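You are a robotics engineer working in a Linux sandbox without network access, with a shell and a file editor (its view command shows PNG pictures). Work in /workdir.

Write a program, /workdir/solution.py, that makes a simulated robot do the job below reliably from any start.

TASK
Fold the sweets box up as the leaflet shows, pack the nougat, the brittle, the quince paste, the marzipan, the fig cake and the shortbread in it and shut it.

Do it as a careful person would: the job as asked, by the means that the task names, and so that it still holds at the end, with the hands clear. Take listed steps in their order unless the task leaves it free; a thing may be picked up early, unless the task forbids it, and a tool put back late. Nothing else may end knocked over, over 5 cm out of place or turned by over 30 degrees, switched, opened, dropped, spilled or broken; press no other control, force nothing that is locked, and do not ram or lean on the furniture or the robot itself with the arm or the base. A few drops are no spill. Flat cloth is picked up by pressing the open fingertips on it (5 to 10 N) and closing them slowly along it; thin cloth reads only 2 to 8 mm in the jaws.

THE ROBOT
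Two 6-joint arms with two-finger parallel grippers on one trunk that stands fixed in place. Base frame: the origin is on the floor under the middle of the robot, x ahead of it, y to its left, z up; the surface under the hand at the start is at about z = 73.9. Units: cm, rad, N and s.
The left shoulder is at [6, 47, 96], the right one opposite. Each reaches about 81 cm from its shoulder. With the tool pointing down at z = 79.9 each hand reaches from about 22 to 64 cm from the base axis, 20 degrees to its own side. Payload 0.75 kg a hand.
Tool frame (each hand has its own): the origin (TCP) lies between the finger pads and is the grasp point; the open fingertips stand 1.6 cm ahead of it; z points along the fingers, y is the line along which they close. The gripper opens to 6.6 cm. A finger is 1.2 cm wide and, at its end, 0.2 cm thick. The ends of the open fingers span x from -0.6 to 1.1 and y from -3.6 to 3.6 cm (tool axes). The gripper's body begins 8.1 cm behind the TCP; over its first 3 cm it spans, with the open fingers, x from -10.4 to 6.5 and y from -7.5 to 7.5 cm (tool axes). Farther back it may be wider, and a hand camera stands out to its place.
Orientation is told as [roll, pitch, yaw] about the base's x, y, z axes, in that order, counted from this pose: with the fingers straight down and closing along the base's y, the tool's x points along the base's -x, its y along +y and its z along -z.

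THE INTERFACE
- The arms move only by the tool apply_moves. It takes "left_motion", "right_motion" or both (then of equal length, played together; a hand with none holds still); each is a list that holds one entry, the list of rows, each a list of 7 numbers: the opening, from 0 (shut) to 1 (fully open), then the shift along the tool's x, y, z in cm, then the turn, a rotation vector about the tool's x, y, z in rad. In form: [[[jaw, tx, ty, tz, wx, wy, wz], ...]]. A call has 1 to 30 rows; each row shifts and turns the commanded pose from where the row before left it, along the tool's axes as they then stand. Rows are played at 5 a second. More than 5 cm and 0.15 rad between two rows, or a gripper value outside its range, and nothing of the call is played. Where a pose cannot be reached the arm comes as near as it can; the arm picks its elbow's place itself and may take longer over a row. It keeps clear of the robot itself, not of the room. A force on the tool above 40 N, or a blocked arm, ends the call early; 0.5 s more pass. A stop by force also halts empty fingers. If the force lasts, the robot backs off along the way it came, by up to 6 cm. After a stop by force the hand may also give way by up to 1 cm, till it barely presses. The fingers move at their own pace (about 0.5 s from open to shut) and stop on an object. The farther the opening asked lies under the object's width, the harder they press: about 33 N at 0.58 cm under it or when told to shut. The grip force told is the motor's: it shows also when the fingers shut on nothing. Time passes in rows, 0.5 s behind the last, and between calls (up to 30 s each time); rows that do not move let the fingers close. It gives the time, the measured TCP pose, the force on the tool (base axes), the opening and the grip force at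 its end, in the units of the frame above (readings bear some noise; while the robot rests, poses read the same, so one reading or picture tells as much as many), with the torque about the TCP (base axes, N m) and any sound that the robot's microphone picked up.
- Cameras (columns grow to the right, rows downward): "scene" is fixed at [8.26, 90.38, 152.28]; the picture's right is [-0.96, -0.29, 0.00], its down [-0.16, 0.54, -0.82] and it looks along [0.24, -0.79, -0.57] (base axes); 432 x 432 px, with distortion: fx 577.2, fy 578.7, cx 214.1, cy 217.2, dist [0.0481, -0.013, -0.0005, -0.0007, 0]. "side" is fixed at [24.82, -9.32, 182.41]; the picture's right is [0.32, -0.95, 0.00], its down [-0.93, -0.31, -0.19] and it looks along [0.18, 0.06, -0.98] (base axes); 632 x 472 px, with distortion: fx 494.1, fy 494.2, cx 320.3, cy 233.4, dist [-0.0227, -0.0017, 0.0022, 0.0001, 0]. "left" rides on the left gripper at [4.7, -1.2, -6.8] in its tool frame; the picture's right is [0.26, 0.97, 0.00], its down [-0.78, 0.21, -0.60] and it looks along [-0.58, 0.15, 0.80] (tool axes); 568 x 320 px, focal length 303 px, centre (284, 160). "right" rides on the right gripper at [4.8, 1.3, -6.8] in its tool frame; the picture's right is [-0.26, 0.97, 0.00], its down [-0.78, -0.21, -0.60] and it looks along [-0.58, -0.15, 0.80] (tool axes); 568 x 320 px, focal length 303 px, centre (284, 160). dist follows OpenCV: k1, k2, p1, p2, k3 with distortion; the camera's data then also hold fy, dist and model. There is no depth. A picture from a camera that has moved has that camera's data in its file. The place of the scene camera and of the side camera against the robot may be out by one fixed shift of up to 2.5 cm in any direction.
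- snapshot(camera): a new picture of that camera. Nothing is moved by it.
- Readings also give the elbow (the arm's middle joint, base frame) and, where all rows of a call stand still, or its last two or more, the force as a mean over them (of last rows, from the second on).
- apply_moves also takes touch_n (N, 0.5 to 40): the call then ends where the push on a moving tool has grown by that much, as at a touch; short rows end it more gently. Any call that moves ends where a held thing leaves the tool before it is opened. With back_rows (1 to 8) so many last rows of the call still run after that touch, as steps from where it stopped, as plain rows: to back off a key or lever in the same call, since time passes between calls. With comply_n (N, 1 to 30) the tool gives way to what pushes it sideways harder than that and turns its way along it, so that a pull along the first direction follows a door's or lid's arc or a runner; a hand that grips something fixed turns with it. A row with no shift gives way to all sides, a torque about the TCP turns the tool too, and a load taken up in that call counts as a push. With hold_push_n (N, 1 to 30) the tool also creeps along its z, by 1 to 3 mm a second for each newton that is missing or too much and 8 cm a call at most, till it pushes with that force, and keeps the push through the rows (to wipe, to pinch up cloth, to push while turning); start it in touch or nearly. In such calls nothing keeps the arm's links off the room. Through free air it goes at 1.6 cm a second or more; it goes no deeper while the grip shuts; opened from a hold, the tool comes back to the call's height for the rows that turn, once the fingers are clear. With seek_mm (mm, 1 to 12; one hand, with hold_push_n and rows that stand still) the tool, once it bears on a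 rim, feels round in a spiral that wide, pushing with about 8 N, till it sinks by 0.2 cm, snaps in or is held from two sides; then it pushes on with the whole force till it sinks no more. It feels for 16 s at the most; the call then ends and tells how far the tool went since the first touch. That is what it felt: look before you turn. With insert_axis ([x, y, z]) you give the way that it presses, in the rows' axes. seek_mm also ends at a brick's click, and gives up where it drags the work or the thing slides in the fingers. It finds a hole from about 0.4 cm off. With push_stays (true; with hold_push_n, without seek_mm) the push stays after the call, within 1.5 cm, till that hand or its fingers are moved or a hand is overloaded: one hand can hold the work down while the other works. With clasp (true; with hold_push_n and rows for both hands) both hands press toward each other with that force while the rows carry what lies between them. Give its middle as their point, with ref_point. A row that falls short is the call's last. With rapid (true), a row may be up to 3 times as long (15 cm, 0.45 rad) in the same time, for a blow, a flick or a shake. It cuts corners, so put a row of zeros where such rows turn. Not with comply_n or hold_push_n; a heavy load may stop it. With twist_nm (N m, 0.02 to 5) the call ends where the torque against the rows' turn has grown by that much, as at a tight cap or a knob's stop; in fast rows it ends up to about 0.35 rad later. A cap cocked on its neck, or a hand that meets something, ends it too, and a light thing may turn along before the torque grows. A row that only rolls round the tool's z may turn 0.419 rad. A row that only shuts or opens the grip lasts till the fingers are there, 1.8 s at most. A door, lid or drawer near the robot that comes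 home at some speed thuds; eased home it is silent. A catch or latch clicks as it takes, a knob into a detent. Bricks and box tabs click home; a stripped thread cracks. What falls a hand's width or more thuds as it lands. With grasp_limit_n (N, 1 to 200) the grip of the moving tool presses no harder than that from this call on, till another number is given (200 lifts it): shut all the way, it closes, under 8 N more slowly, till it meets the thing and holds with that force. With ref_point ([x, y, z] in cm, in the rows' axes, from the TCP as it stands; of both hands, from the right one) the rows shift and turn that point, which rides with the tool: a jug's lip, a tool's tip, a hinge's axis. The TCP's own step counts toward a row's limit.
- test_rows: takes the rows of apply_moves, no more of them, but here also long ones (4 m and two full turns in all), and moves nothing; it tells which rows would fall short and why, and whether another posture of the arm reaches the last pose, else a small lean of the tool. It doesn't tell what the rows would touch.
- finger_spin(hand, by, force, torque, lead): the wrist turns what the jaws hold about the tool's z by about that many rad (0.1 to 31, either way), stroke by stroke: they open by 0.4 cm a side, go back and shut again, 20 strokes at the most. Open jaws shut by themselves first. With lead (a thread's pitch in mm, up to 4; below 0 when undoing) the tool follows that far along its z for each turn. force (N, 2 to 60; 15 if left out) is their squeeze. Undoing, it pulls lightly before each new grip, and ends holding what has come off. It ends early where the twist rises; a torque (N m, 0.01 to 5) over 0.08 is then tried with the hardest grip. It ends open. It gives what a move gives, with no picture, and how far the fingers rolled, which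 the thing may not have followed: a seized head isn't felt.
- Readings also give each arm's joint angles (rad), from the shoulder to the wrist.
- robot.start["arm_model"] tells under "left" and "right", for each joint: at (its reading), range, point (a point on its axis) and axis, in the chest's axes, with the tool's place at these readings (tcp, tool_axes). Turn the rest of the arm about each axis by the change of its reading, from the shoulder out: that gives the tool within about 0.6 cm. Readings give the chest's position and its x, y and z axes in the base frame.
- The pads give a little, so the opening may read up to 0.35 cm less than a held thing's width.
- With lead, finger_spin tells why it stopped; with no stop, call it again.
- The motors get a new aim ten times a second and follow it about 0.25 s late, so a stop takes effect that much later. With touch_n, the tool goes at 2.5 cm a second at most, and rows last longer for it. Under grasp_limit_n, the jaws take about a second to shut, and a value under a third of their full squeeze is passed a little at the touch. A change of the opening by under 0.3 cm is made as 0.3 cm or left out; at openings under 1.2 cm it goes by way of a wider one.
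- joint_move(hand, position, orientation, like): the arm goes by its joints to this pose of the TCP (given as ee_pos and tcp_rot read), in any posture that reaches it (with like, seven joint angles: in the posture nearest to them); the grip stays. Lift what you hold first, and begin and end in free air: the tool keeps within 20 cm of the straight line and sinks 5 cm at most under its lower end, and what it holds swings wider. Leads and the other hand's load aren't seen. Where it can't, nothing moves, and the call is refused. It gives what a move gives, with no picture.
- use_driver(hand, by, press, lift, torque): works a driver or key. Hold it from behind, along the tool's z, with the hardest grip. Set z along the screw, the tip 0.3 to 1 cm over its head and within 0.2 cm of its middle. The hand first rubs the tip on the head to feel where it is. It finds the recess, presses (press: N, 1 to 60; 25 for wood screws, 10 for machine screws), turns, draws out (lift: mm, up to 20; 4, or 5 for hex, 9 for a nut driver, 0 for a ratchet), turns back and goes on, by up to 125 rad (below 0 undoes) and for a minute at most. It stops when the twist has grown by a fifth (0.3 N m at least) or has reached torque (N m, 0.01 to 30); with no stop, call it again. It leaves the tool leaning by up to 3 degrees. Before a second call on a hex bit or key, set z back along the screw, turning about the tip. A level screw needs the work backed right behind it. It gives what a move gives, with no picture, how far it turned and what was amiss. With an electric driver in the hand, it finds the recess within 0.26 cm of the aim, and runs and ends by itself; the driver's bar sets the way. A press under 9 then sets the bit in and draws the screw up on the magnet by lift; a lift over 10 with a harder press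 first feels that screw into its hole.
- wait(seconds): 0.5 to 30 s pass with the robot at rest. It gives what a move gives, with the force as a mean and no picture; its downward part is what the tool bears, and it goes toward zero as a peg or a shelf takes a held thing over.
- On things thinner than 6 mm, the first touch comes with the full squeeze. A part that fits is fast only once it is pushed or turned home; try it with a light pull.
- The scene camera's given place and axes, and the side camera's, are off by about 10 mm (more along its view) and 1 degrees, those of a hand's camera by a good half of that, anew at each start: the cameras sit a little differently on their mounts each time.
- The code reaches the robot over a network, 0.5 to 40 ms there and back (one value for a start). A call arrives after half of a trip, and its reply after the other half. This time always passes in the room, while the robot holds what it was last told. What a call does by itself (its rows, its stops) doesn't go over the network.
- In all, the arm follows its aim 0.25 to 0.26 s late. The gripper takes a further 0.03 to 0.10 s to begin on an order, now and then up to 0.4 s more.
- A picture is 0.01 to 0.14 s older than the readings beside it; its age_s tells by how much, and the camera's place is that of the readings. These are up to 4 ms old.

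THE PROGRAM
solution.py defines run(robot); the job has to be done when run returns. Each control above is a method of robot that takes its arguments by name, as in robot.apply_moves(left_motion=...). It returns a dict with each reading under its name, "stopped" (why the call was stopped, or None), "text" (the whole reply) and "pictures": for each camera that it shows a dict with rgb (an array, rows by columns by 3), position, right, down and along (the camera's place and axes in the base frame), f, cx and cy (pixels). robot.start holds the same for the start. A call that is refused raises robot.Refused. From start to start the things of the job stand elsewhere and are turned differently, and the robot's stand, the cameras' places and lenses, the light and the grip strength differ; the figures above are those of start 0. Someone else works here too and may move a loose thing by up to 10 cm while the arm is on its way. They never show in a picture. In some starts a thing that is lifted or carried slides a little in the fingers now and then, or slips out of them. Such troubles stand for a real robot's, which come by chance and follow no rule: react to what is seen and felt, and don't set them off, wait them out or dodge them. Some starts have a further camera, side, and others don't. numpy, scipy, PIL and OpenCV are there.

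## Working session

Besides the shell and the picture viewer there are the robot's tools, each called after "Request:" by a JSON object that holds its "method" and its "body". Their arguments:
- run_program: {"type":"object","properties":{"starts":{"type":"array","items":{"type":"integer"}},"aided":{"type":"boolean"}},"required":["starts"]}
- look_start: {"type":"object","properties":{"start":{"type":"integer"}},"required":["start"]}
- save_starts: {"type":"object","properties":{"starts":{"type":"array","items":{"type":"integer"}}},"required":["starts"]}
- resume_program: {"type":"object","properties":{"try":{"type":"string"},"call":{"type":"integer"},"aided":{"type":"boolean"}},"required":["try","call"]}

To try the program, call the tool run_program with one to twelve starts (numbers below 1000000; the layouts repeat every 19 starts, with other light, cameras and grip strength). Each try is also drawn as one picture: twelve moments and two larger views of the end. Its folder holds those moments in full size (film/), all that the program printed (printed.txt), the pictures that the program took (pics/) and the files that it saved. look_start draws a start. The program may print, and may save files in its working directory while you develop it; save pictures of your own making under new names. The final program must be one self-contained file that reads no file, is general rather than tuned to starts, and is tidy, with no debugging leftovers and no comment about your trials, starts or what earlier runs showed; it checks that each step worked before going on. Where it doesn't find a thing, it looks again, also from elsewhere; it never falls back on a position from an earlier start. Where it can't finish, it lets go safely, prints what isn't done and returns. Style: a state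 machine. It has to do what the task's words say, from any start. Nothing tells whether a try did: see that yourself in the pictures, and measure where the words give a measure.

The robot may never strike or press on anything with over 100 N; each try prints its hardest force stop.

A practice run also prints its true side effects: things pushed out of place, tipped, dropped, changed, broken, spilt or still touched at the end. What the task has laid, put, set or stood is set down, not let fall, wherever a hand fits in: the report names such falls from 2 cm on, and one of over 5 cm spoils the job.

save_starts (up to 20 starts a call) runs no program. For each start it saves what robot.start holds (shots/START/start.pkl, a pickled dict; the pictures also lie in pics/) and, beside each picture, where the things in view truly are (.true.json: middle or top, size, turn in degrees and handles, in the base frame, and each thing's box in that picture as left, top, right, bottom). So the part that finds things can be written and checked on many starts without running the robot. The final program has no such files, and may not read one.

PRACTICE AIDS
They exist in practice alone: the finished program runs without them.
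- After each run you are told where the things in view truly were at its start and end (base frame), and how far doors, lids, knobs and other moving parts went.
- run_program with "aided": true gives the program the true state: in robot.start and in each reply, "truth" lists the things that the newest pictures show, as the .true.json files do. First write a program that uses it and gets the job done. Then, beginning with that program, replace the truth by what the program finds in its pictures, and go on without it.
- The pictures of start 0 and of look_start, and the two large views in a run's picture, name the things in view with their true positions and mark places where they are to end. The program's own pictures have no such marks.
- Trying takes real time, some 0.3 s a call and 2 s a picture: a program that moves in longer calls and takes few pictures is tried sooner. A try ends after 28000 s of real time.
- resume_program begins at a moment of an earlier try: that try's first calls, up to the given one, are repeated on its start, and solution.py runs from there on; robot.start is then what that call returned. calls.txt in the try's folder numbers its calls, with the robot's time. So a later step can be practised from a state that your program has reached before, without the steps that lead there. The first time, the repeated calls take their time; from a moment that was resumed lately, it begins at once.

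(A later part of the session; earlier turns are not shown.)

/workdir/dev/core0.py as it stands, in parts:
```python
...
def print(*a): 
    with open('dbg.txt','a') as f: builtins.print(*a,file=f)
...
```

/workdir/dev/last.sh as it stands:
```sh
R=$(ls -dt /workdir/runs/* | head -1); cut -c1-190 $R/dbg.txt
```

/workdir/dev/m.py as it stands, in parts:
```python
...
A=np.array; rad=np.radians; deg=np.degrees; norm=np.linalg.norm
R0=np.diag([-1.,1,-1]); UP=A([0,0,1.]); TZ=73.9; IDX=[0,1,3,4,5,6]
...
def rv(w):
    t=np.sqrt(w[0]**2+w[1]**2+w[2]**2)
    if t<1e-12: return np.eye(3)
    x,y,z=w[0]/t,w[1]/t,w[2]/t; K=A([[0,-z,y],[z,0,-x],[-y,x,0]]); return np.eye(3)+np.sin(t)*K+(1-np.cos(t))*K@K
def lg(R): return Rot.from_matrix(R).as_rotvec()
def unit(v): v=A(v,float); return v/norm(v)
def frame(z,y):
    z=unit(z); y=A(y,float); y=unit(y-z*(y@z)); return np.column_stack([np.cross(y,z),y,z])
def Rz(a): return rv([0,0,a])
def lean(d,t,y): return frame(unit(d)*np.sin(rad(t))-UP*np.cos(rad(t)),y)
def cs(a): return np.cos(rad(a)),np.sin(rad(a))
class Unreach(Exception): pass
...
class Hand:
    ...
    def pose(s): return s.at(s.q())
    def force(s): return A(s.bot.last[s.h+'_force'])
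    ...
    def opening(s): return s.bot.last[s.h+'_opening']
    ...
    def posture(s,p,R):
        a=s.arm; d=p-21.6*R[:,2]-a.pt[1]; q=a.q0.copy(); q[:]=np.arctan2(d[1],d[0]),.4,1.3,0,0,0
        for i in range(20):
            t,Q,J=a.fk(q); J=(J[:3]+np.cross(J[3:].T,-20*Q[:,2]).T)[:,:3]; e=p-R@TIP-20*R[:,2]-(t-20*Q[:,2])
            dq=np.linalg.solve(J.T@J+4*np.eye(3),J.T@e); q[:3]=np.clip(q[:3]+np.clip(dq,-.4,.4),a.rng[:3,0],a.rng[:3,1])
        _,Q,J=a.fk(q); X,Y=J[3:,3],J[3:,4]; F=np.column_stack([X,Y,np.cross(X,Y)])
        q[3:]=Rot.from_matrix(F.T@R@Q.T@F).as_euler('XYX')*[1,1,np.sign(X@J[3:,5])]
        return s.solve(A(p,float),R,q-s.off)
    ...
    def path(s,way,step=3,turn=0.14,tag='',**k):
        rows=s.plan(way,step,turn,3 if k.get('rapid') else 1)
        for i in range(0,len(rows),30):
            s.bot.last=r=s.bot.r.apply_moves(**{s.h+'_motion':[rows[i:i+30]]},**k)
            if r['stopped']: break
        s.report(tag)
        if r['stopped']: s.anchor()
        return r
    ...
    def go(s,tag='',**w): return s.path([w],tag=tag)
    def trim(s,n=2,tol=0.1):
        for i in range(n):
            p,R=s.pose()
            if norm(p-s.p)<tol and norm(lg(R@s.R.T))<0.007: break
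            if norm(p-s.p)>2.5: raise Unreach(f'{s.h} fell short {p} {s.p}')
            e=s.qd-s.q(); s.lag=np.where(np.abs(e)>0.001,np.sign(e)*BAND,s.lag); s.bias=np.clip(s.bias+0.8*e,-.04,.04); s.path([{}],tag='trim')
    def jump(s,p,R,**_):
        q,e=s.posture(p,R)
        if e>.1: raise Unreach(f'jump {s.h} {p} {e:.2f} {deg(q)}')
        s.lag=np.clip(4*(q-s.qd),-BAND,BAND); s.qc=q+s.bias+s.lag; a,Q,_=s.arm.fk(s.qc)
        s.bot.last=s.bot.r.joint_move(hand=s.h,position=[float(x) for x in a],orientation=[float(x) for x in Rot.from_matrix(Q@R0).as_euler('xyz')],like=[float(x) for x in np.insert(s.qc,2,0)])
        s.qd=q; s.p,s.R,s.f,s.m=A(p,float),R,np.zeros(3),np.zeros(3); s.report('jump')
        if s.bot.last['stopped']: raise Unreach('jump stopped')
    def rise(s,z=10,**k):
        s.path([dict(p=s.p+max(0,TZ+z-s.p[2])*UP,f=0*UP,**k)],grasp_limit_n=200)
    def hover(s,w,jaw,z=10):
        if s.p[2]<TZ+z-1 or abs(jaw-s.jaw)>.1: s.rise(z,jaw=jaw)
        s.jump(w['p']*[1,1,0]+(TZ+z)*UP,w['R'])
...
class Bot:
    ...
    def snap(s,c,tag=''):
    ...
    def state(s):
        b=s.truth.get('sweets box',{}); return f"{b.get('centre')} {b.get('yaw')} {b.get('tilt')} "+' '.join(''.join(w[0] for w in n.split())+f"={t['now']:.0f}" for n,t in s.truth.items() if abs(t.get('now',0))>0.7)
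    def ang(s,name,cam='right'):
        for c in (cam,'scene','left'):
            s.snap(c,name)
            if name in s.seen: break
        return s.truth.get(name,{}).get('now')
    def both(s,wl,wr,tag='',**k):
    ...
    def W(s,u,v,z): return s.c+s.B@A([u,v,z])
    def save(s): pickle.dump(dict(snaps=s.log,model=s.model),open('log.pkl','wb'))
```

```bash
cd /workdir
cat > dev/job.py <<'E'
from m import *
SH=np.eye(6)[1]; O=np.zeros(3)
def loc(b,p): return (b.B.T@(p-b.c)).round(1)
def yawof(B): return deg(np.arctan2(B[1,0],B[0,0]))
def park(h):
    h.rise(14); s=1 if h.h=='left' else -1; h.jump(A([33,s*(22 if s>0 else 48),TZ+18]),R0)
class Blade:
    def __init__(s,h,P,lam=50):
        s.h=h; s.P=unit(P); s.n=s.P*cs(lam)[0]+UP*cs(lam)[1]; s.z=0
        s.R=min((lean(s.P,lam,s.n*sg) for sg in (1,-1)),key=lambda R:R[0,0])
    def at(s,t,f=O,**k):
        r=-3.47*s.n; return dict(p=A(t,float)-r,R=s.R,f=f,m=np.cross(r,f)/100,**k)
    def tip(s): p,R=s.h.pose(); return p-3.47*R[:,1]*np.sign(R[:,1]@s.n)
    def near(s,t,z=1.5):
        h=s.h
        if norm(lg(h.R.T@s.R))>.6 or norm(s.tip()-t)>12: h.hover(s.at(t),6.6,z=9)
        h.path([s.at(t+z*UP,jaw=6.6)]); h.trim()
    def land(s,t,down=2):
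        s.h.path([s.at(t,n=2),s.at(t,-down*UP,n=2)]); s.z=s.tip()[2]-TZ
def place(b,goal,yaw,P=12):
    L,R=b.L,b.R; K=Blade(L,Rz(rad(25))@[0,-1,0],40); y0=yawof(b.B); G=A([*goal,TZ]); pl,pr=A([0,12.6,.3]),A([0,-22,.3])
    pos=lambda t,q:b.c+t*(G-b.c)+Rz(rad(y0+t*(yaw-y0)))@q
    RR=lean([1,0,0],0,[0,1,0]); L.hover(K.at(pos(0,pl)),6.6); R.hover(dict(p=pos(0,pr),R=RR),0)
    b.both([K.at(pos(0,pl)+2*UP)],[dict(p=pos(0,pr)+2*UP)]); L.trim(); R.trim()
    n=int(max(norm(pos(1,q)-pos(0,q)) for q in (pl,pr))/1.5)+2
    def way(q,mk):
        fr=.42*P*unit(pos(1,q)-pos(0,q))
        return [mk(pos(0,q),0*UP,n=2),mk(pos(0,q),-P*UP,n=2)]+[mk(pos(t,q),fr-P*UP) for t in np.arange(n+1)/n]+[mk(pos(1,q),fr-P*UP,n=2),mk(pos(1,q),-P*UP),mk(pos(1,q),0*UP,n=2),mk(pos(1,q)+9*UP,0*UP)]
    b.both(way(pl,K.at),way(pr,lambda p,f,**k:dict(p=p,f=f,**k))); L.go(p=L.p+[0,10,2]); b.snap('scene'); b.snap('right'); print('place',b.state())
def press(h,p,P,**k):
    h.path([dict(p=p,n=2,**k),dict(f=-.5*P*UP,n=2)]); h.path([dict(f=-np.clip(1.5*P+4-h.force()[2],.5*P,1.4*P)*UP,n=2)])
def pin(b,u,v,P=15,tilt=20):
    h=b.R; R=lean(b.B[:,1],tilt,b.B[:,0]); R=min((R,R@Rz(np.pi)),key=lambda R:abs(h.posture(b.W(u,v,.3),R)[0][5])); p=b.W(u,v,.3+.5*cs(tilt)[1])
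    h.hover(dict(p=p,R=R),6.6); h.go(p=p+4*UP); h.trim(); press(h,p,P)
def stop(b,K,E):
    d=K.P; K.near(E-d); K.land(E-d,3); K.h.path([K.at(E+.2*d,-4*UP+2*d,n=3)])
def flift(b,K,E,w,nm,N=6,top=32,down=2):
    h=K.h; d=K.P; K.near(E-1.2*d); K.land(E-1.2*d,down)
    h.path([K.at(E+.2*d,-down*UP+2*d,n=3),K.at(E+.2*d,-down*UP+4*d,n=2)]); T=K.tip(); T-=d*max(0,(T-E)@d-.4)
    h.path([K.at(T,-down*UP+N*d,n=2)]+[K.at(T+w*(1-cs(a)[0])*d+w*cs(a)[1]*UP,N*(1-a/120)*(d*cs(a)[0]-UP*cs(a)[1])) for a in np.linspace(0,top,7)]+[{}])
    t=K.tip()-T; a=b.ang(nm,h.h); p=K.tip()
    h.path([K.at(p-.5*d,n=3),K.at(E-1.5*d+(p[2]-TZ)*UP,n=2)]); r=b.ang(nm,h.h)
    print(nm,'T',round((T-E)@d,2),round(T[2]-TZ,2),'tip',round(t@d,2),round(t[2],2),'a',a,'rest',r); return r
class Fold:
    def __init__(s,b,name,H,D,w,h=None,tau=0):
        s.b=b; s.h=h or b.R; s.name=name; s.Hl,s.Dl=H,D; s.w=w; s.tau=tau; s.set(b.c,b.B)
        s.sg=1; s.sg=1 if abs(s.h.posture(**s.at(90,2))[0][5])<np.pi/2 else -1
    def set(s,c,B): s.H=c+B@A([*s.Hl,.15]); s.D=B@A([*s.Dl,0]); return s
    def at(s,a,r,side=0,off=O,**k):
        w=-s.D*cs(a)[0]+UP*cs(a)[1]; n=s.D*cs(a)[1]+UP*cs(a)[0]
        return dict(p=s.H+r*w+side*n+off,R=frame(-w,n*s.sg)@rv([0,rad(s.tau)*s.sg,0]),**k)
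def erect(b,F,P=10):
    h=F.h; I=.7*F.D+.15*UP; out=[]; at=lambda rho,o,**k:F.at(90+rho,0,-o/2-.08,I,jaw=o,**k); w=at(0,6.6)
    h.hover(w,6.6); h.go(p=w['p']+4*UP); h.trim(); press(h,w['p'],P)
    h.path([at(0,5.8),at(0,5.1),at(6,5.1),at(12,4.8),at(18,4.8),at(24,4.5),{}],grasp_limit_n=200); out.append((h.opening(),b.ang(F.name),round(h.force()[2])))
    h.path([at(24,o) for o in (4,3.5,3,2.5,2,1.5)]+[dict(f=O,n=2),F.at(110,2.6,n=3)]); out.append((h.opening(),b.ang(F.name)))
    print('erect',*out)
def roll(b,F,top=147,hold=10,r=2.6,end=88):
    h=F.h; out=[]; ax=np.cross(UP,F.D)
    h.path([F.at(110,r,jaw=0,n=3)]); out.append((h.opening(),b.ang(F.name)))
    rr=h.path([F.at(a,r,f=-2*UP,m=ax*.4) for a in np.linspace(115,top,7)]); out.append((h.opening(),b.ang(F.name),round(h.force()[2]),rr['stopped']))
    b.last=b.r.wait(seconds=hold); out.append(b.ang(F.name))
    h.path([F.at(a,r,f=O) for a in np.linspace(top-7,end,8)]); out.append(b.ang(F.name)); print('roll',F.name,*out,b.state())
def release(b,h,jaw=4,z=9):
    for i in range(3):
        if not h.path([dict(jaw=jaw,n=3),dict(p=h.p+max(0,TZ+z-h.p[2])*UP)])['stopped']: break
def carry(b,F,goal,yaw,r=2.6):
    c0,y0=b.c.copy(),yawof(b.B); G=A([*goal,TZ]); n=int(norm(G-c0)/1.5+abs(yaw-y0)/4)+2
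    F.h.path([F.set(c0+t*(G-c0),Rz(rad(y0+t*(yaw-y0)))).at(88,r,off=.4*UP) for t in np.arange(n+1)/n]); F.h.trim(1); b.snap(F.h.h); print('carry',b.state())
def prop_ear(b,sd):
    nm=('right','left')[sd>0]+' back ear'; V=b.B[:,1]; KL=Blade(b.L,-V,48); stop(b,KL,b.W(sd*13,15.77,0)); K=Blade(b.R,V,22)
    for i in range(3):
        if flift(b,K,b.W(sd*12.5,-15.45,0),5.6,nm)>4: break
    else: raise Unreach('ear')
    z=K.z; K=Blade(b.R,V,42); W=lambda v,h:b.W(sd*12.8,v,z+h); K.near(W(-16.5,0)); K.land(W(-16.5,0),1)
    b.R.path([K.at(W(-14.5,.1),1.5*V,n=2),K.at(W(-12,.4),V,n=3),K.at(W(-11.3,2.5),V,n=3)]); b.snap('left'); print('prop',b.truth['sweets box'],b.truth.get(nm[:-8]+'front ear'),b.state())
    b.L.path([KL.at(b.W(sd*13.3,12.3,KL.z),-UP-V,n=4)]); b.R.path([K.at(W(-13,.5),n=2),K.at(W(-17.5,.7),n=3),K.at(W(-18,6))]); return KL
def sweep(b,K,sd,top=60):
    h=b.L; V=b.B[:,1]; nm=('right','left')[sd>0]+' side'; U=sd*13.6; out=[]; pin(b,sd*2.5,4); b.snap('left'); c,B=b.c+K.z*UP,b.B; W=lambda *p:c+B@p; out.append(loc(b,K.tip()))
    h.path([K.at(W(U,v,0),-d*UP-f*V) for v,f,d in ((11,1,2),(10,3,2),(8.8,4,0))],step=1); out.append((loc(b,K.tip()),b.ang(nm,'left')))
    for rng in ((10,40),(50,top)):
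        h.path([K.at(W(sd*(10.15+3.6*cs(a)[0]+.5*cs(a)[1]),8.6,3.6*cs(a)[1]-.6*cs(a)[0]),-2*V+min(7,.2*a)*(UP*cs(a)[0]-.6*sd*B[:,0]*cs(a)[1]),dq=-.01*SH) for a in np.arange(rng[0],rng[1]+1,10)]); out.append((loc(b,K.tip()),h.force().round(),b.ang(nm,'left')))
    h.path([K.at(W(sd*15.5,9,1.5),n=4),K.at(W(sd*15.5,18,5)),K.at(W(sd*14,24,10))]); a=b.ang(nm,'left'); print(nm,*out,'->',a,b.state()); b.R.rise(9); b.snap('right'); return a
def wall(b,sd): return Fold(b,('right','left')[sd>0]+' side',(sd*10.15,-3),(-sd,0),4.9)
def prop_wall(b,F,K,E,lift=6):
    d=K.P; K.near(E-1.5*d); K.land(E-1.5*d,1); F.h.path([F.at(88,2.6,off=lift*UP,n=4)]); b.snap('left'); print('lifted',b.truth['sweets box'],b.state())
    K.h.path([K.at(E+3.2*d+K.z*UP,d-UP,n=4)]); F.h.path([F.at(88,2.6,off=.5*UP,n=4)]); release(b,F.h); b.snap('right')
E
cat > solution.py <<'E'
import sys; sys.path.insert(0,'/workdir/dev')
from job import *
def run(robot):
    b=Bot(robot,17); b.snap('scene'); b.snap('right')
    try:
        sweep(b,prop_ear(b,1),1); F=wall(b,1); erect(b,F); roll(b,F); carry(b,F,(42,-22),0)
        K=Blade(b.L,-b.B[:,1],48); prop_wall(b,F,K,b.W(-13,15.77,0)); sweep(b,K,-1); F=wall(b,-1); erect(b,F); roll(b,F,hold=30); release(b,b.R)
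    except Unreach as e: print('FAIL',e)
    finally: b.snap('scene'); b.snap('right'); print(b.state()); b.save()
E
python3 -c "
import sys; sys.path.insert(0,'dev'); import job"
```

```text
(no output)
```

Request:
{"method": "resume_program", "body": {"try": "044_start17", "call": 12, "aided": true}}

```text
start 17: the program ran to its end; ended at 51 s after 37 calls; force stops 0; side effects: sweets box is still touched; sweets box left front ear is still touched; picture: runs/053_start17/film.png
truly, at the start (base frame, cm): sweets box middle [41.2, -15.1, 74.0], turned -179.0 degrees; nougat middle [28.4, 10.8, 74.8], turned 5.0 degrees; sweets box inside top [41.2, -15.3, 74.2], turned -179.0 degrees; brittle middle [29.3, 21.3, 74.8], turned -24.0 degrees; quince paste middle [39.0, 9.9, 74.8], turned -4.0 degrees; marzipan middle [40.4, 23.0, 74.8], turned -30.0 degrees; fig cake middle [56.7, 9.2, 74.8], turned 20.0 degrees; shortbread middle [48.5, 11.5, 74.8], turned 36.0 degrees; sweets box inner wall middle [40.9, 3.0, 74.0], turned to 0.0 degrees (shut 90.0, open 0.0); sweets box right side middle [28.6, -15.4, 74.0], turned to 0.0 degrees (shut 90.0, open 0.0); sweets box wall top middle [40.9, 0.3, 74.0], turned to -0.0 degrees (shut 90.0, open 0.0); sweets box right front ear middle [28.4, -2.6, 74.0], turned to -0.0 degrees (shut 90.0, open 0.0); sweets box front wall middle [41.0, -2.5, 74.0], turned to -0.0 degrees (shut 90.0, open 0.0); sweets box right back ear middle [28.8, -27.9, 74.0], turned to 0.0 degrees (shut 90.0, open 0.0); sweets box back wall middle [41.4, -27.8, 74.0], turned to -0.0 degrees (shut 90.0, open 0.0); sweets box left side middle [53.8, -14.9, 74.0], turned to 0.0 degrees (shut 90.0, open 0.0)
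truly, at the end (base frame, cm): sweets box middle [35.3, -24.1, 74.0], turned -170.0 degrees; nougat middle [28.4, 10.8, 74.8], turned 5.0 degrees; sweets box inside top [35.3, -24.3, 74.2], turned -170.0 degrees; brittle middle [29.3, 21.3, 74.8], turned -24.0 degrees; quince paste middle [39.0, 9.9, 74.8], turned -4.0 degrees; marzipan middle [40.4, 23.0, 74.8], turned -30.0 degrees; fig cake middle [56.7, 9.2, 74.8], turned 20.0 degrees; shortbread middle [48.5, 11.5, 74.8], turned 36.0 degrees; sweets box left front ear middle [45.4, -9.5, 75.2], turned to 22.3 degrees (shut 90.0, open 0.0); sweets box front wall middle [33.0, -11.7, 74.1], turned to 0.7 degrees (shut 90.0, open 0.0); sweets box left side middle [47.7, -21.8, 74.0], turned to -0.0 degrees (shut 90.0, open 0.0); sweets box wall top middle [32.5, -8.9, 74.1], turned to 0.2 degrees (shut 90.0, open 0.0); sweets box inner wall middle [32.0, -6.2, 74.2], turned to 0.0 degrees (shut 90.0, open 0.0); sweets box right side middle [22.9, -26.4, 74.1], turned to 0.0 degrees (shut 90.0, open 0.0); sweets box back wall middle [37.6, -36.5, 74.1], turned to 0.0 degrees (shut 90.0, open 0.0); sweets box right front ear middle [20.6, -13.8, 74.1], turned to 1.3 degrees (shut 90.0, open 0.0)
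truly, parts that move: sweets box inner wall turns from 90 (shut) to 0 (open) degrees: 0 at the start, 0 to 0 on the way, 0 at the end; sweets box right side turns from 90 (shut) to 0 (open) degrees: 0 at the start, 0 to 0 on the way, 0 at the end; sweets box wall top turns from 90 (shut) to 0 (open) degrees: -0 at the start, -0 to 0.2 on the way, 0.2 at the end; sweets box right front ear turns from 90 (shut) to 0 (open) degrees: -0 at the start, -0 to 1.3 on the way, 1.3 at the end; sweets box front wall turns from 90 (shut) to 0 (open) degrees: -0 at the start, -0 to 0.7 on the way, 0.7 at the end; sweets box right back ear turns from 90 (shut) to 0 (open) degrees: 0 at the start, 0 to 0 on the way, 0 at the end; sweets box back wall turns from 90 (shut) to 0 (open) degrees: -0 at the start, -1.9 to 1.4 on the way, 0 at the end; sweets box left side turns from 90 (shut) to 0 (open) degrees: 0 at the start, 0 to 0 on the way, -0 at the end
left back ear T -0.03 0.05 tip 1.26 3.19 a 34.4 rest 12.5
prop {'name': 'sweets box', 'centre': [35.1, -23.5, 74.8], 'size': [20.3, 20.3, 0.3], 'yaw': -169.0, 'tilt': 3, 'foot_top_z': [74.0, 75.5]} {'name': 'sweets box left front ear', 'centre': [45.0, -8.6, 74.7], 'handles': [[43.6, -6.5, 74.3]], 'moves': 'turns', 'axis': [0.98, 0.2, 0.04], 'pivot': [45.6, -11.4, 75.1], 'now': -6.9, 'shut_open': [90.0, 0.0]} [35.1, -23.5, 74.8] -169.0 3 bw=-2 lfe=-7 lbe=39
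FAIL left [ 47.49 -14.15  76.56] 3.99 [51.17 68.67 34.77 35.77 30.99 40.88]
[35.3, -24.1, 74.0] -170.0 0 lfe=22 lbe=39 rfe=1
```

```bash
cd /workdir
python3 - <<'E'
s=open('dev/job.py').read()
a=s.index("    b.R.path([K.at(W(-14.5,.1)"); e=s.index("def sweep")
s=s[:a]+'''    b.R.path([K.at(W(-14.5,.1),1.5*V,n=2),K.at(W(-12.2,.3),V,n=3),K.at(W(-12.2,.5))]); E=KL.tip()
    b.both([KL.at(E+1.2*V,-UP,n=2),{}],[{},K.at(W(-11.8,2.8),n=3)]); b.snap('left'); print('prop',b.truth['sweets box']['foot_top_z'],b.state())
    b.L.path([KL.at(E-3.4*V,-UP-V,n=4)]); b.R.path([K.at(W(-13,.5),n=2),K.at(W(-17.5,.7),n=3),K.at(W(-18,6))]); return KL
'''+s[e:]
open('dev/job.py','w').write(s)
E
cat > solution.py <<'E'
import sys; sys.path.insert(0,'/workdir/dev')
from job import *
def run(robot):
    b=Bot(robot,17); b.snap('scene'); b.snap('right')
    try:
        for i in range(3):
            if norm(b.c[:2]-[31.5,-24.5])<1.2 and abs(yawof(b.B)-19)<4: break
            place(b,(31.5,-24.5),19+.3*(19-yawof(b.B)))
        sweep(b,prop_ear(b,1),1); F=wall(b,1); erect(b,F); roll(b,F); carry(b,F,(42,-22),0)
        K=Blade(b.L,-b.B[:,1],48); prop_wall(b,F,K,b.W(-13,15.77,0)); sweep(b,K,-1); F=wall(b,-1); erect(b,F); roll(b,F,hold=30); release(b,b.R)
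    except Unreach as e: print('FAIL',e)
    finally: b.snap('scene'); b.snap('right'); print(b.state()); b.save()
E
```

```text
(no output)
```

Request:
{"method": "run_program", "body": {"starts": [17], "aided": true}}

```text
start 17: the program crashed; ended at 104 s after 91 calls; force stops 0; side effects: none; picture: runs/054_start17/film.png
truly, at the start (base frame, cm): sweets box middle [41.2, -15.1, 74.0], turned -179.0 degrees; nougat middle [28.4, 10.8, 74.8], turned 5.0 degrees; sweets box inside top [41.2, -15.3, 74.2], turned -179.0 degrees; brittle middle [29.3, 21.3, 74.8], turned -24.0 degrees; quince paste middle [39.0, 9.9, 74.8], turned -4.0 degrees; marzipan middle [40.4, 23.0, 74.8], turned -30.0 degrees; fig cake middle [56.7, 9.2, 74.8], turned 20.0 degrees; shortbread middle [48.5, 11.5, 74.8], turned 36.0 degrees; sweets box inner wall middle [40.9, 3.0, 74.0], turned to 0.0 degrees (shut 90.0, open 0.0); sweets box right side middle [28.6, -15.4, 74.0], turned to 0.0 degrees (shut 90.0, open 0.0); sweets box wall top middle [40.9, 0.3, 74.0], turned to -0.0 degrees (shut 90.0, open 0.0); sweets box right front ear middle [28.4, -2.6, 74.0], turned to -0.0 degrees (shut 90.0, open 0.0); sweets box front wall middle [41.0, -2.5, 74.0], turned to -0.0 degrees (shut 90.0, open 0.0); sweets box right back ear middle [28.8, -27.9, 74.0], turned to 0.0 degrees (shut 90.0, open 0.0); sweets box back wall middle [41.4, -27.8, 74.0], turned to -0.0 degrees (shut 90.0, open 0.0); sweets box left side middle [53.8, -14.9, 74.0], turned to 0.0 degrees (shut 90.0, open 0.0)
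truly, at the end (base frame, cm): sweets box middle [32.6, -24.8, 74.1], turned -169.0 degrees; nougat middle [28.4, 10.8, 74.8], turned 5.0 degrees; sweets box inside top [32.6, -25.0, 74.2], turned -169.0 degrees; brittle middle [29.3, 21.3, 74.8], turned -24.0 degrees; quince paste middle [39.0, 9.9, 74.8], turned -4.0 degrees; marzipan middle [40.4, 23.0, 74.8], turned -30.0 degrees; fig cake middle [56.7, 9.2, 74.8], turned 20.0 degrees; shortbread middle [48.5, 11.5, 74.8], turned 36.0 degrees; sweets box left side middle [45.0, -22.4, 74.1], turned to 0.3 degrees (shut 90.0, open 0.0); sweets box left back ear middle [47.4, -34.6, 74.8], turned to 14.8 degrees (shut 90.0, open 0.0); sweets box left front ear middle [42.6, -10.8, 76.2], turned to 46.9 degrees (shut 90.0, open 0.0); sweets box leaflet middle [72.4, -26.5, 87.2], turned -90.0 degrees; sweets box inner wall middle [29.1, -7.0, 74.1], turned to 0.0 degrees (shut 90.0, open 0.0); sweets box wall top middle [29.6, -9.7, 74.1], turned to -0.0 degrees (shut 90.0, open 0.0); sweets box back wall middle [35.1, -37.2, 74.0], turned to -0.0 degrees (shut 90.0, open 0.0); sweets box front wall middle [30.1, -12.5, 74.1], turned to 0.1 degrees (shut 90.0, open 0.0)
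truly, parts that move: sweets box inner wall turns from 90 (shut) to 0 (open) degrees: 0 at the start, 0 to 0.1 on the way, 0 at the end; sweets box right side turns from 90 (shut) to 0 (open) degrees: 0 at the start, 0 to 0 on the way, 0 at the end; sweets box wall top turns from 90 (shut) to 0 (open) degrees: -0 at the start, -0.1 to 0.2 on the way, -0 at the end; sweets box right front ear turns from 90 (shut) to 0 (open) degrees: -0 at the start, -0 to -0 on the way, 0 at the end; sweets box front wall turns from 90 (shut) to 0 (open) degrees: -0 at the start, -0 to 0.3 on the way, 0.1 at the end; sweets box right back ear turns from 90 (shut) to 0 (open) degrees: 0 at the start, 0 to 0 on the way, 0 at the end; sweets box back wall turns from 90 (shut) to 0 (open) degrees: -0 at the start, -1.6 to 1.3 on the way, -0 at the end; sweets box left side turns from 90 (shut) to 0 (open) degrees: 0 at the start, 0 to 5 on the way, 0.3 at the end
place [34.0, -22.7, 74.1] -163.0 0 
place [31.9, -23.7, 74.1] -163.0 0 
left back ear T -0.22 0.09 tip 1.12 3.26 a 35.6 rest 12.9
prop [73.9, 75.9] [32.8, -22.8, 74.9] -165.0 4 bw=-2 lbe=29
left side [11.6 12.9  0.1] (array([13.4,  8.9,  0. ]), 4.5) (array([12.9, 10.1,  0.1]), array([ 16., -11., -14.]), 5.0) (array([11.8, 10.2,  0.1]), array([ 20., -15., -14.]), 3.1) -> 0.3 [32.8, -24.7, 74.0] -169.0 0 lfe=47 lbe=29
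erect (4.35, 0.3, 3) (1.47, 0.3)
roll left side (0.0, 0.3) (0.0, 0.3, 2, None) 0.3 0.3 [32.6, -24.8, 74.1] -169.0 0 lfe=47 lbe=15
carry [32.6, -24.8, 74.1] -169.0 0 lfe=47 lbe=15
[32.6, -24.8, 74.1] -169.0 0 lfe=47 lbe=15
Traceback (most recent call last):
  File "solution.py", line 10, in run
    K=Blade(b.L,-b.B[:,1],48); prop_wall(b,F,K,b.W(-13,15.77,0)); sweep(b,K,-1); F=wall(b,-1); erect(b,F); roll(b,F,hold=30); release(b,b.R)
                               ~~~~~~~~~^^^^^^^^^^^^^^^^^^^^^^^^
  File "/workdir/dev/job.py", line 87, in prop_wall
    d=K.P; K.near(E-1.5*d); K.land(E-1.5*d,1); F.h.path([F.at(88,2.6,off=lift*UP,n=4)]); b.snap('left'); print('lifted',b.truth['sweets box'],b.state())
           ~~~~~~^^^^^^^^^
  File "/workdir/dev/job.py", line 16, in near
    if norm(lg(h.R.T@s.R))>.6 or norm(s.tip()-t)>12: h.hover(s.at(t),6.6,z=9)
                                                     ~~~~~~~^^^^^^^^^^^^^^^^^
  File "/workdir/dev/m.py", line 122, in hover
    s.jump(w['p']*[1,1,0]+(TZ+z)*UP,w['R'])
    ~~~~~~^^^^^^^^^^^^^^^^^^^^^^^^^^^^^^^^^
  File "/workdir/dev/m.py", line 115, in jump
    s.bot.last=s.bot.r.joint_move(hand=s.h,position=[float(x) for x in a],orientation=[float(x) for x in Rot.from_matrix(Q@R0).as_euler('xyz')],like=[float(x) for x in np.insert(s.qc,2,0)])
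               ~~~~~~~~~~~~~~~~~~^^^^^^^^^^^^^^^^^^^^^^^^^^^^^^^^^^^^^^^^^^^^^^^^^^^^^^^^^^^^^^^^^^^^^^^^^^^^^^^^^^^^^^^^^^^^^^^^^^^^^^^^^^^^^^^^^^^^^^^^^^^^^^^^^^^^^^^^^^^^^^^^^^^^^^^^^^^^
Refused: it found no way there; nothing moved
```

```bash
cd /workdir; bash dev/last.sh | grep -n -A22 "snap 8 " | cut -c1-170; bash dev/last.sh | grep snap | head -16 | cut -c1-100
```

```text
52:     snap 8 left  [32.8, -22.8, 74.9] -165.0 4 bw=-2 lbe=29
53- 52.5 l  [ 41.5 -10.5  76.6] e [ 0.2  0.2 -0.1] [0.  0.2 0.2] F [-4.  8.  7.] -3 j 6.59 0.2
54- 54.5 r  [ 48.8 -34.3  81.8] e [-0.2  0.1 -0.4] [-0.2  0.5 -0. ] F [ 1.  0. -3.] 4 j 6.54 0.0
55- 55.2 r  [ 48.8 -34.4  83.5] e [-0.2  0.  -0.4] [-0.1  0.6 -0.1] F [ 0.  0. -3.] 5 j 6.54 0.0
56- 57.6 r jump [ 34.2 -18.5  83.9] e [ 0.  -0.2 -0. ] [-0.1  0.1 -0.1] F [ 5.  3. -1.] 4 j 6.54 0.2
57- 58.5 r  [ 34.1 -18.5  78.4] e [-0.1 -0.2  0. ] [0.1 0.1 0.2] F [1. 0. 2.] 4 j 6.54 0.0
58- 59.3 r trim [ 34.3 -18.5  78.3] e [ 0.1 -0.2 -0.1] [-0.2  0.  -0.5] F [-3. -2.  1.] 3 j 6.54 0.1
59- 60.0 r trim [ 34.2 -18.2  78.4] e [0.  0.1 0. ] [ 0.1  0.1 -0.2] F [-0. -0. -3.] 3 j 6.54 0.0
60- 61.4 r  [ 34.2 -18.3  74.3] e [-0.  0. -0.] [-0.3 -0.2  0.3] F [-1. -1. 12.] 2 j 6.56 0.2
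61- 62.3 r  [ 34.2 -18.3  74.3] e [-0.  0. -0.] [-1.  -0.7  0.7] F [ 1.  3. 22.] 2 j 6.54 0.1
62-     snap 9 left  [32.8, -24.0, 74.0] -165.0 0 lfe=21 lbe=29
63- 64.1 l  [ 44.2 -14.2  76.5] e [-0.1  0.  -0.2] [-0.6  1.   0.5] F [-8. 14.  5.] 26 j 6.59 0.0
64-     snap 10 left left side [32.8, -24.6, 74.0] -168.0 0 ls=4 lfe=43 lbe=29
65- 65.7 l  [ 44.1 -14.2  76.5] e [ 0.1  0.3 -2. ] [-0.5  2.3  1.3] F [ 16. -11. -14.] 25 j 6.59 0.1
66-     snap 11 left left side [32.8, -24.6, 74.0] -168.0 0 ls=5 lfe=42 lbe=29
67- 66.7 l  [ 43.1 -14.4  76.5] e [-0.2  0.3 -3. ] [-0.1  2.9  1.3] F [ 20. -15. -14.] 25 j 6.58 0.1
68-     snap 12 left left side [32.8, -24.6, 74.0] -168.0 0 ls=3 lfe=43 lbe=29
69- 69.5 l  [40.8  0.6 86.4] e [ 0.  -0.  -0.3] [-0.3  0.2  0. ] F [ 2. -4. -4.] 24 j 6.59 0.0
70-     snap 13 left left side [32.8, -24.7, 74.0] -169.0 0 lfe=47 lbe=29
71- 70.7 r  [ 34.1 -18.3  82.7] e [-0.1  0.  -0.2] [-0.   0.1 -0. ] F [ 0.  0. -3.] -3 j 6.54 0.0
72-     snap 14 right  [32.7, -24.8, 74.1] -168.0 0 lfe=47 lbe=29
73- 73.6 r jump [ 45.7 -24.8  83.9] e [-0.2  0.3 -0. ] [0.1 0.4 0.3] F [-5. -3. -1.] -2 j 6.54 0.1
74- 74.5 r  [ 45.7 -24.9  78.2] e [-0.1  0.2 -0. ] [0.1 0.1 0.3] F [1. 1. 1.] -2 j 6.54 0.0
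     snap 0 scene  [41.2, -15.1, 74.0] -179.0 0 
     snap 1 right  [41.2, -15.1, 74.0] -179.0 0 
     snap 2 scene  [34.0, -22.7, 74.1] -163.0 0 
     snap 3 right  [34.0, -22.7, 74.1] -163.0 0 
     snap 4 scene  [31.9, -23.7, 74.0] -163.0 0 
     snap 5 right  [31.9, -23.7, 74.1] -163.0 0 
     snap 6 right left back ear [33.0, -22.8, 74.1] -165.0 0 lbe=36
     snap 7 right left back ear [33.1, -23.0, 74.1] -165.0 0 lbe=13
     snap 8 left  [32.8, -22.8, 74.9] -165.0 4 bw=-2 lbe=29
     snap 9 left  [32.8, -24.0, 74.0] -165.0 0 lfe=21 lbe=29
     snap 10 left left side [32.8, -24.6, 74.0] -168.0 0 ls=4 lfe=43 lbe=29
     snap 11 left left side [32.8, -24.6, 74.0] -168.0 0 ls=5 lfe=42 lbe=29
     snap 12 left left side [32.8, -24.6, 74.0] -168.0 0 ls=3 lfe=43 lbe=29
     snap 13 left left side [32.8, -24.7, 74.0] -169.0 0 lfe=47 lbe=29
     snap 14 right  [32.7, -24.8, 74.1] -168.0 0 lfe=47 lbe=29
     snap 15 right left side [32.5, -24.8, 74.0] -169.0 0 lfe=47 lbe=15
```

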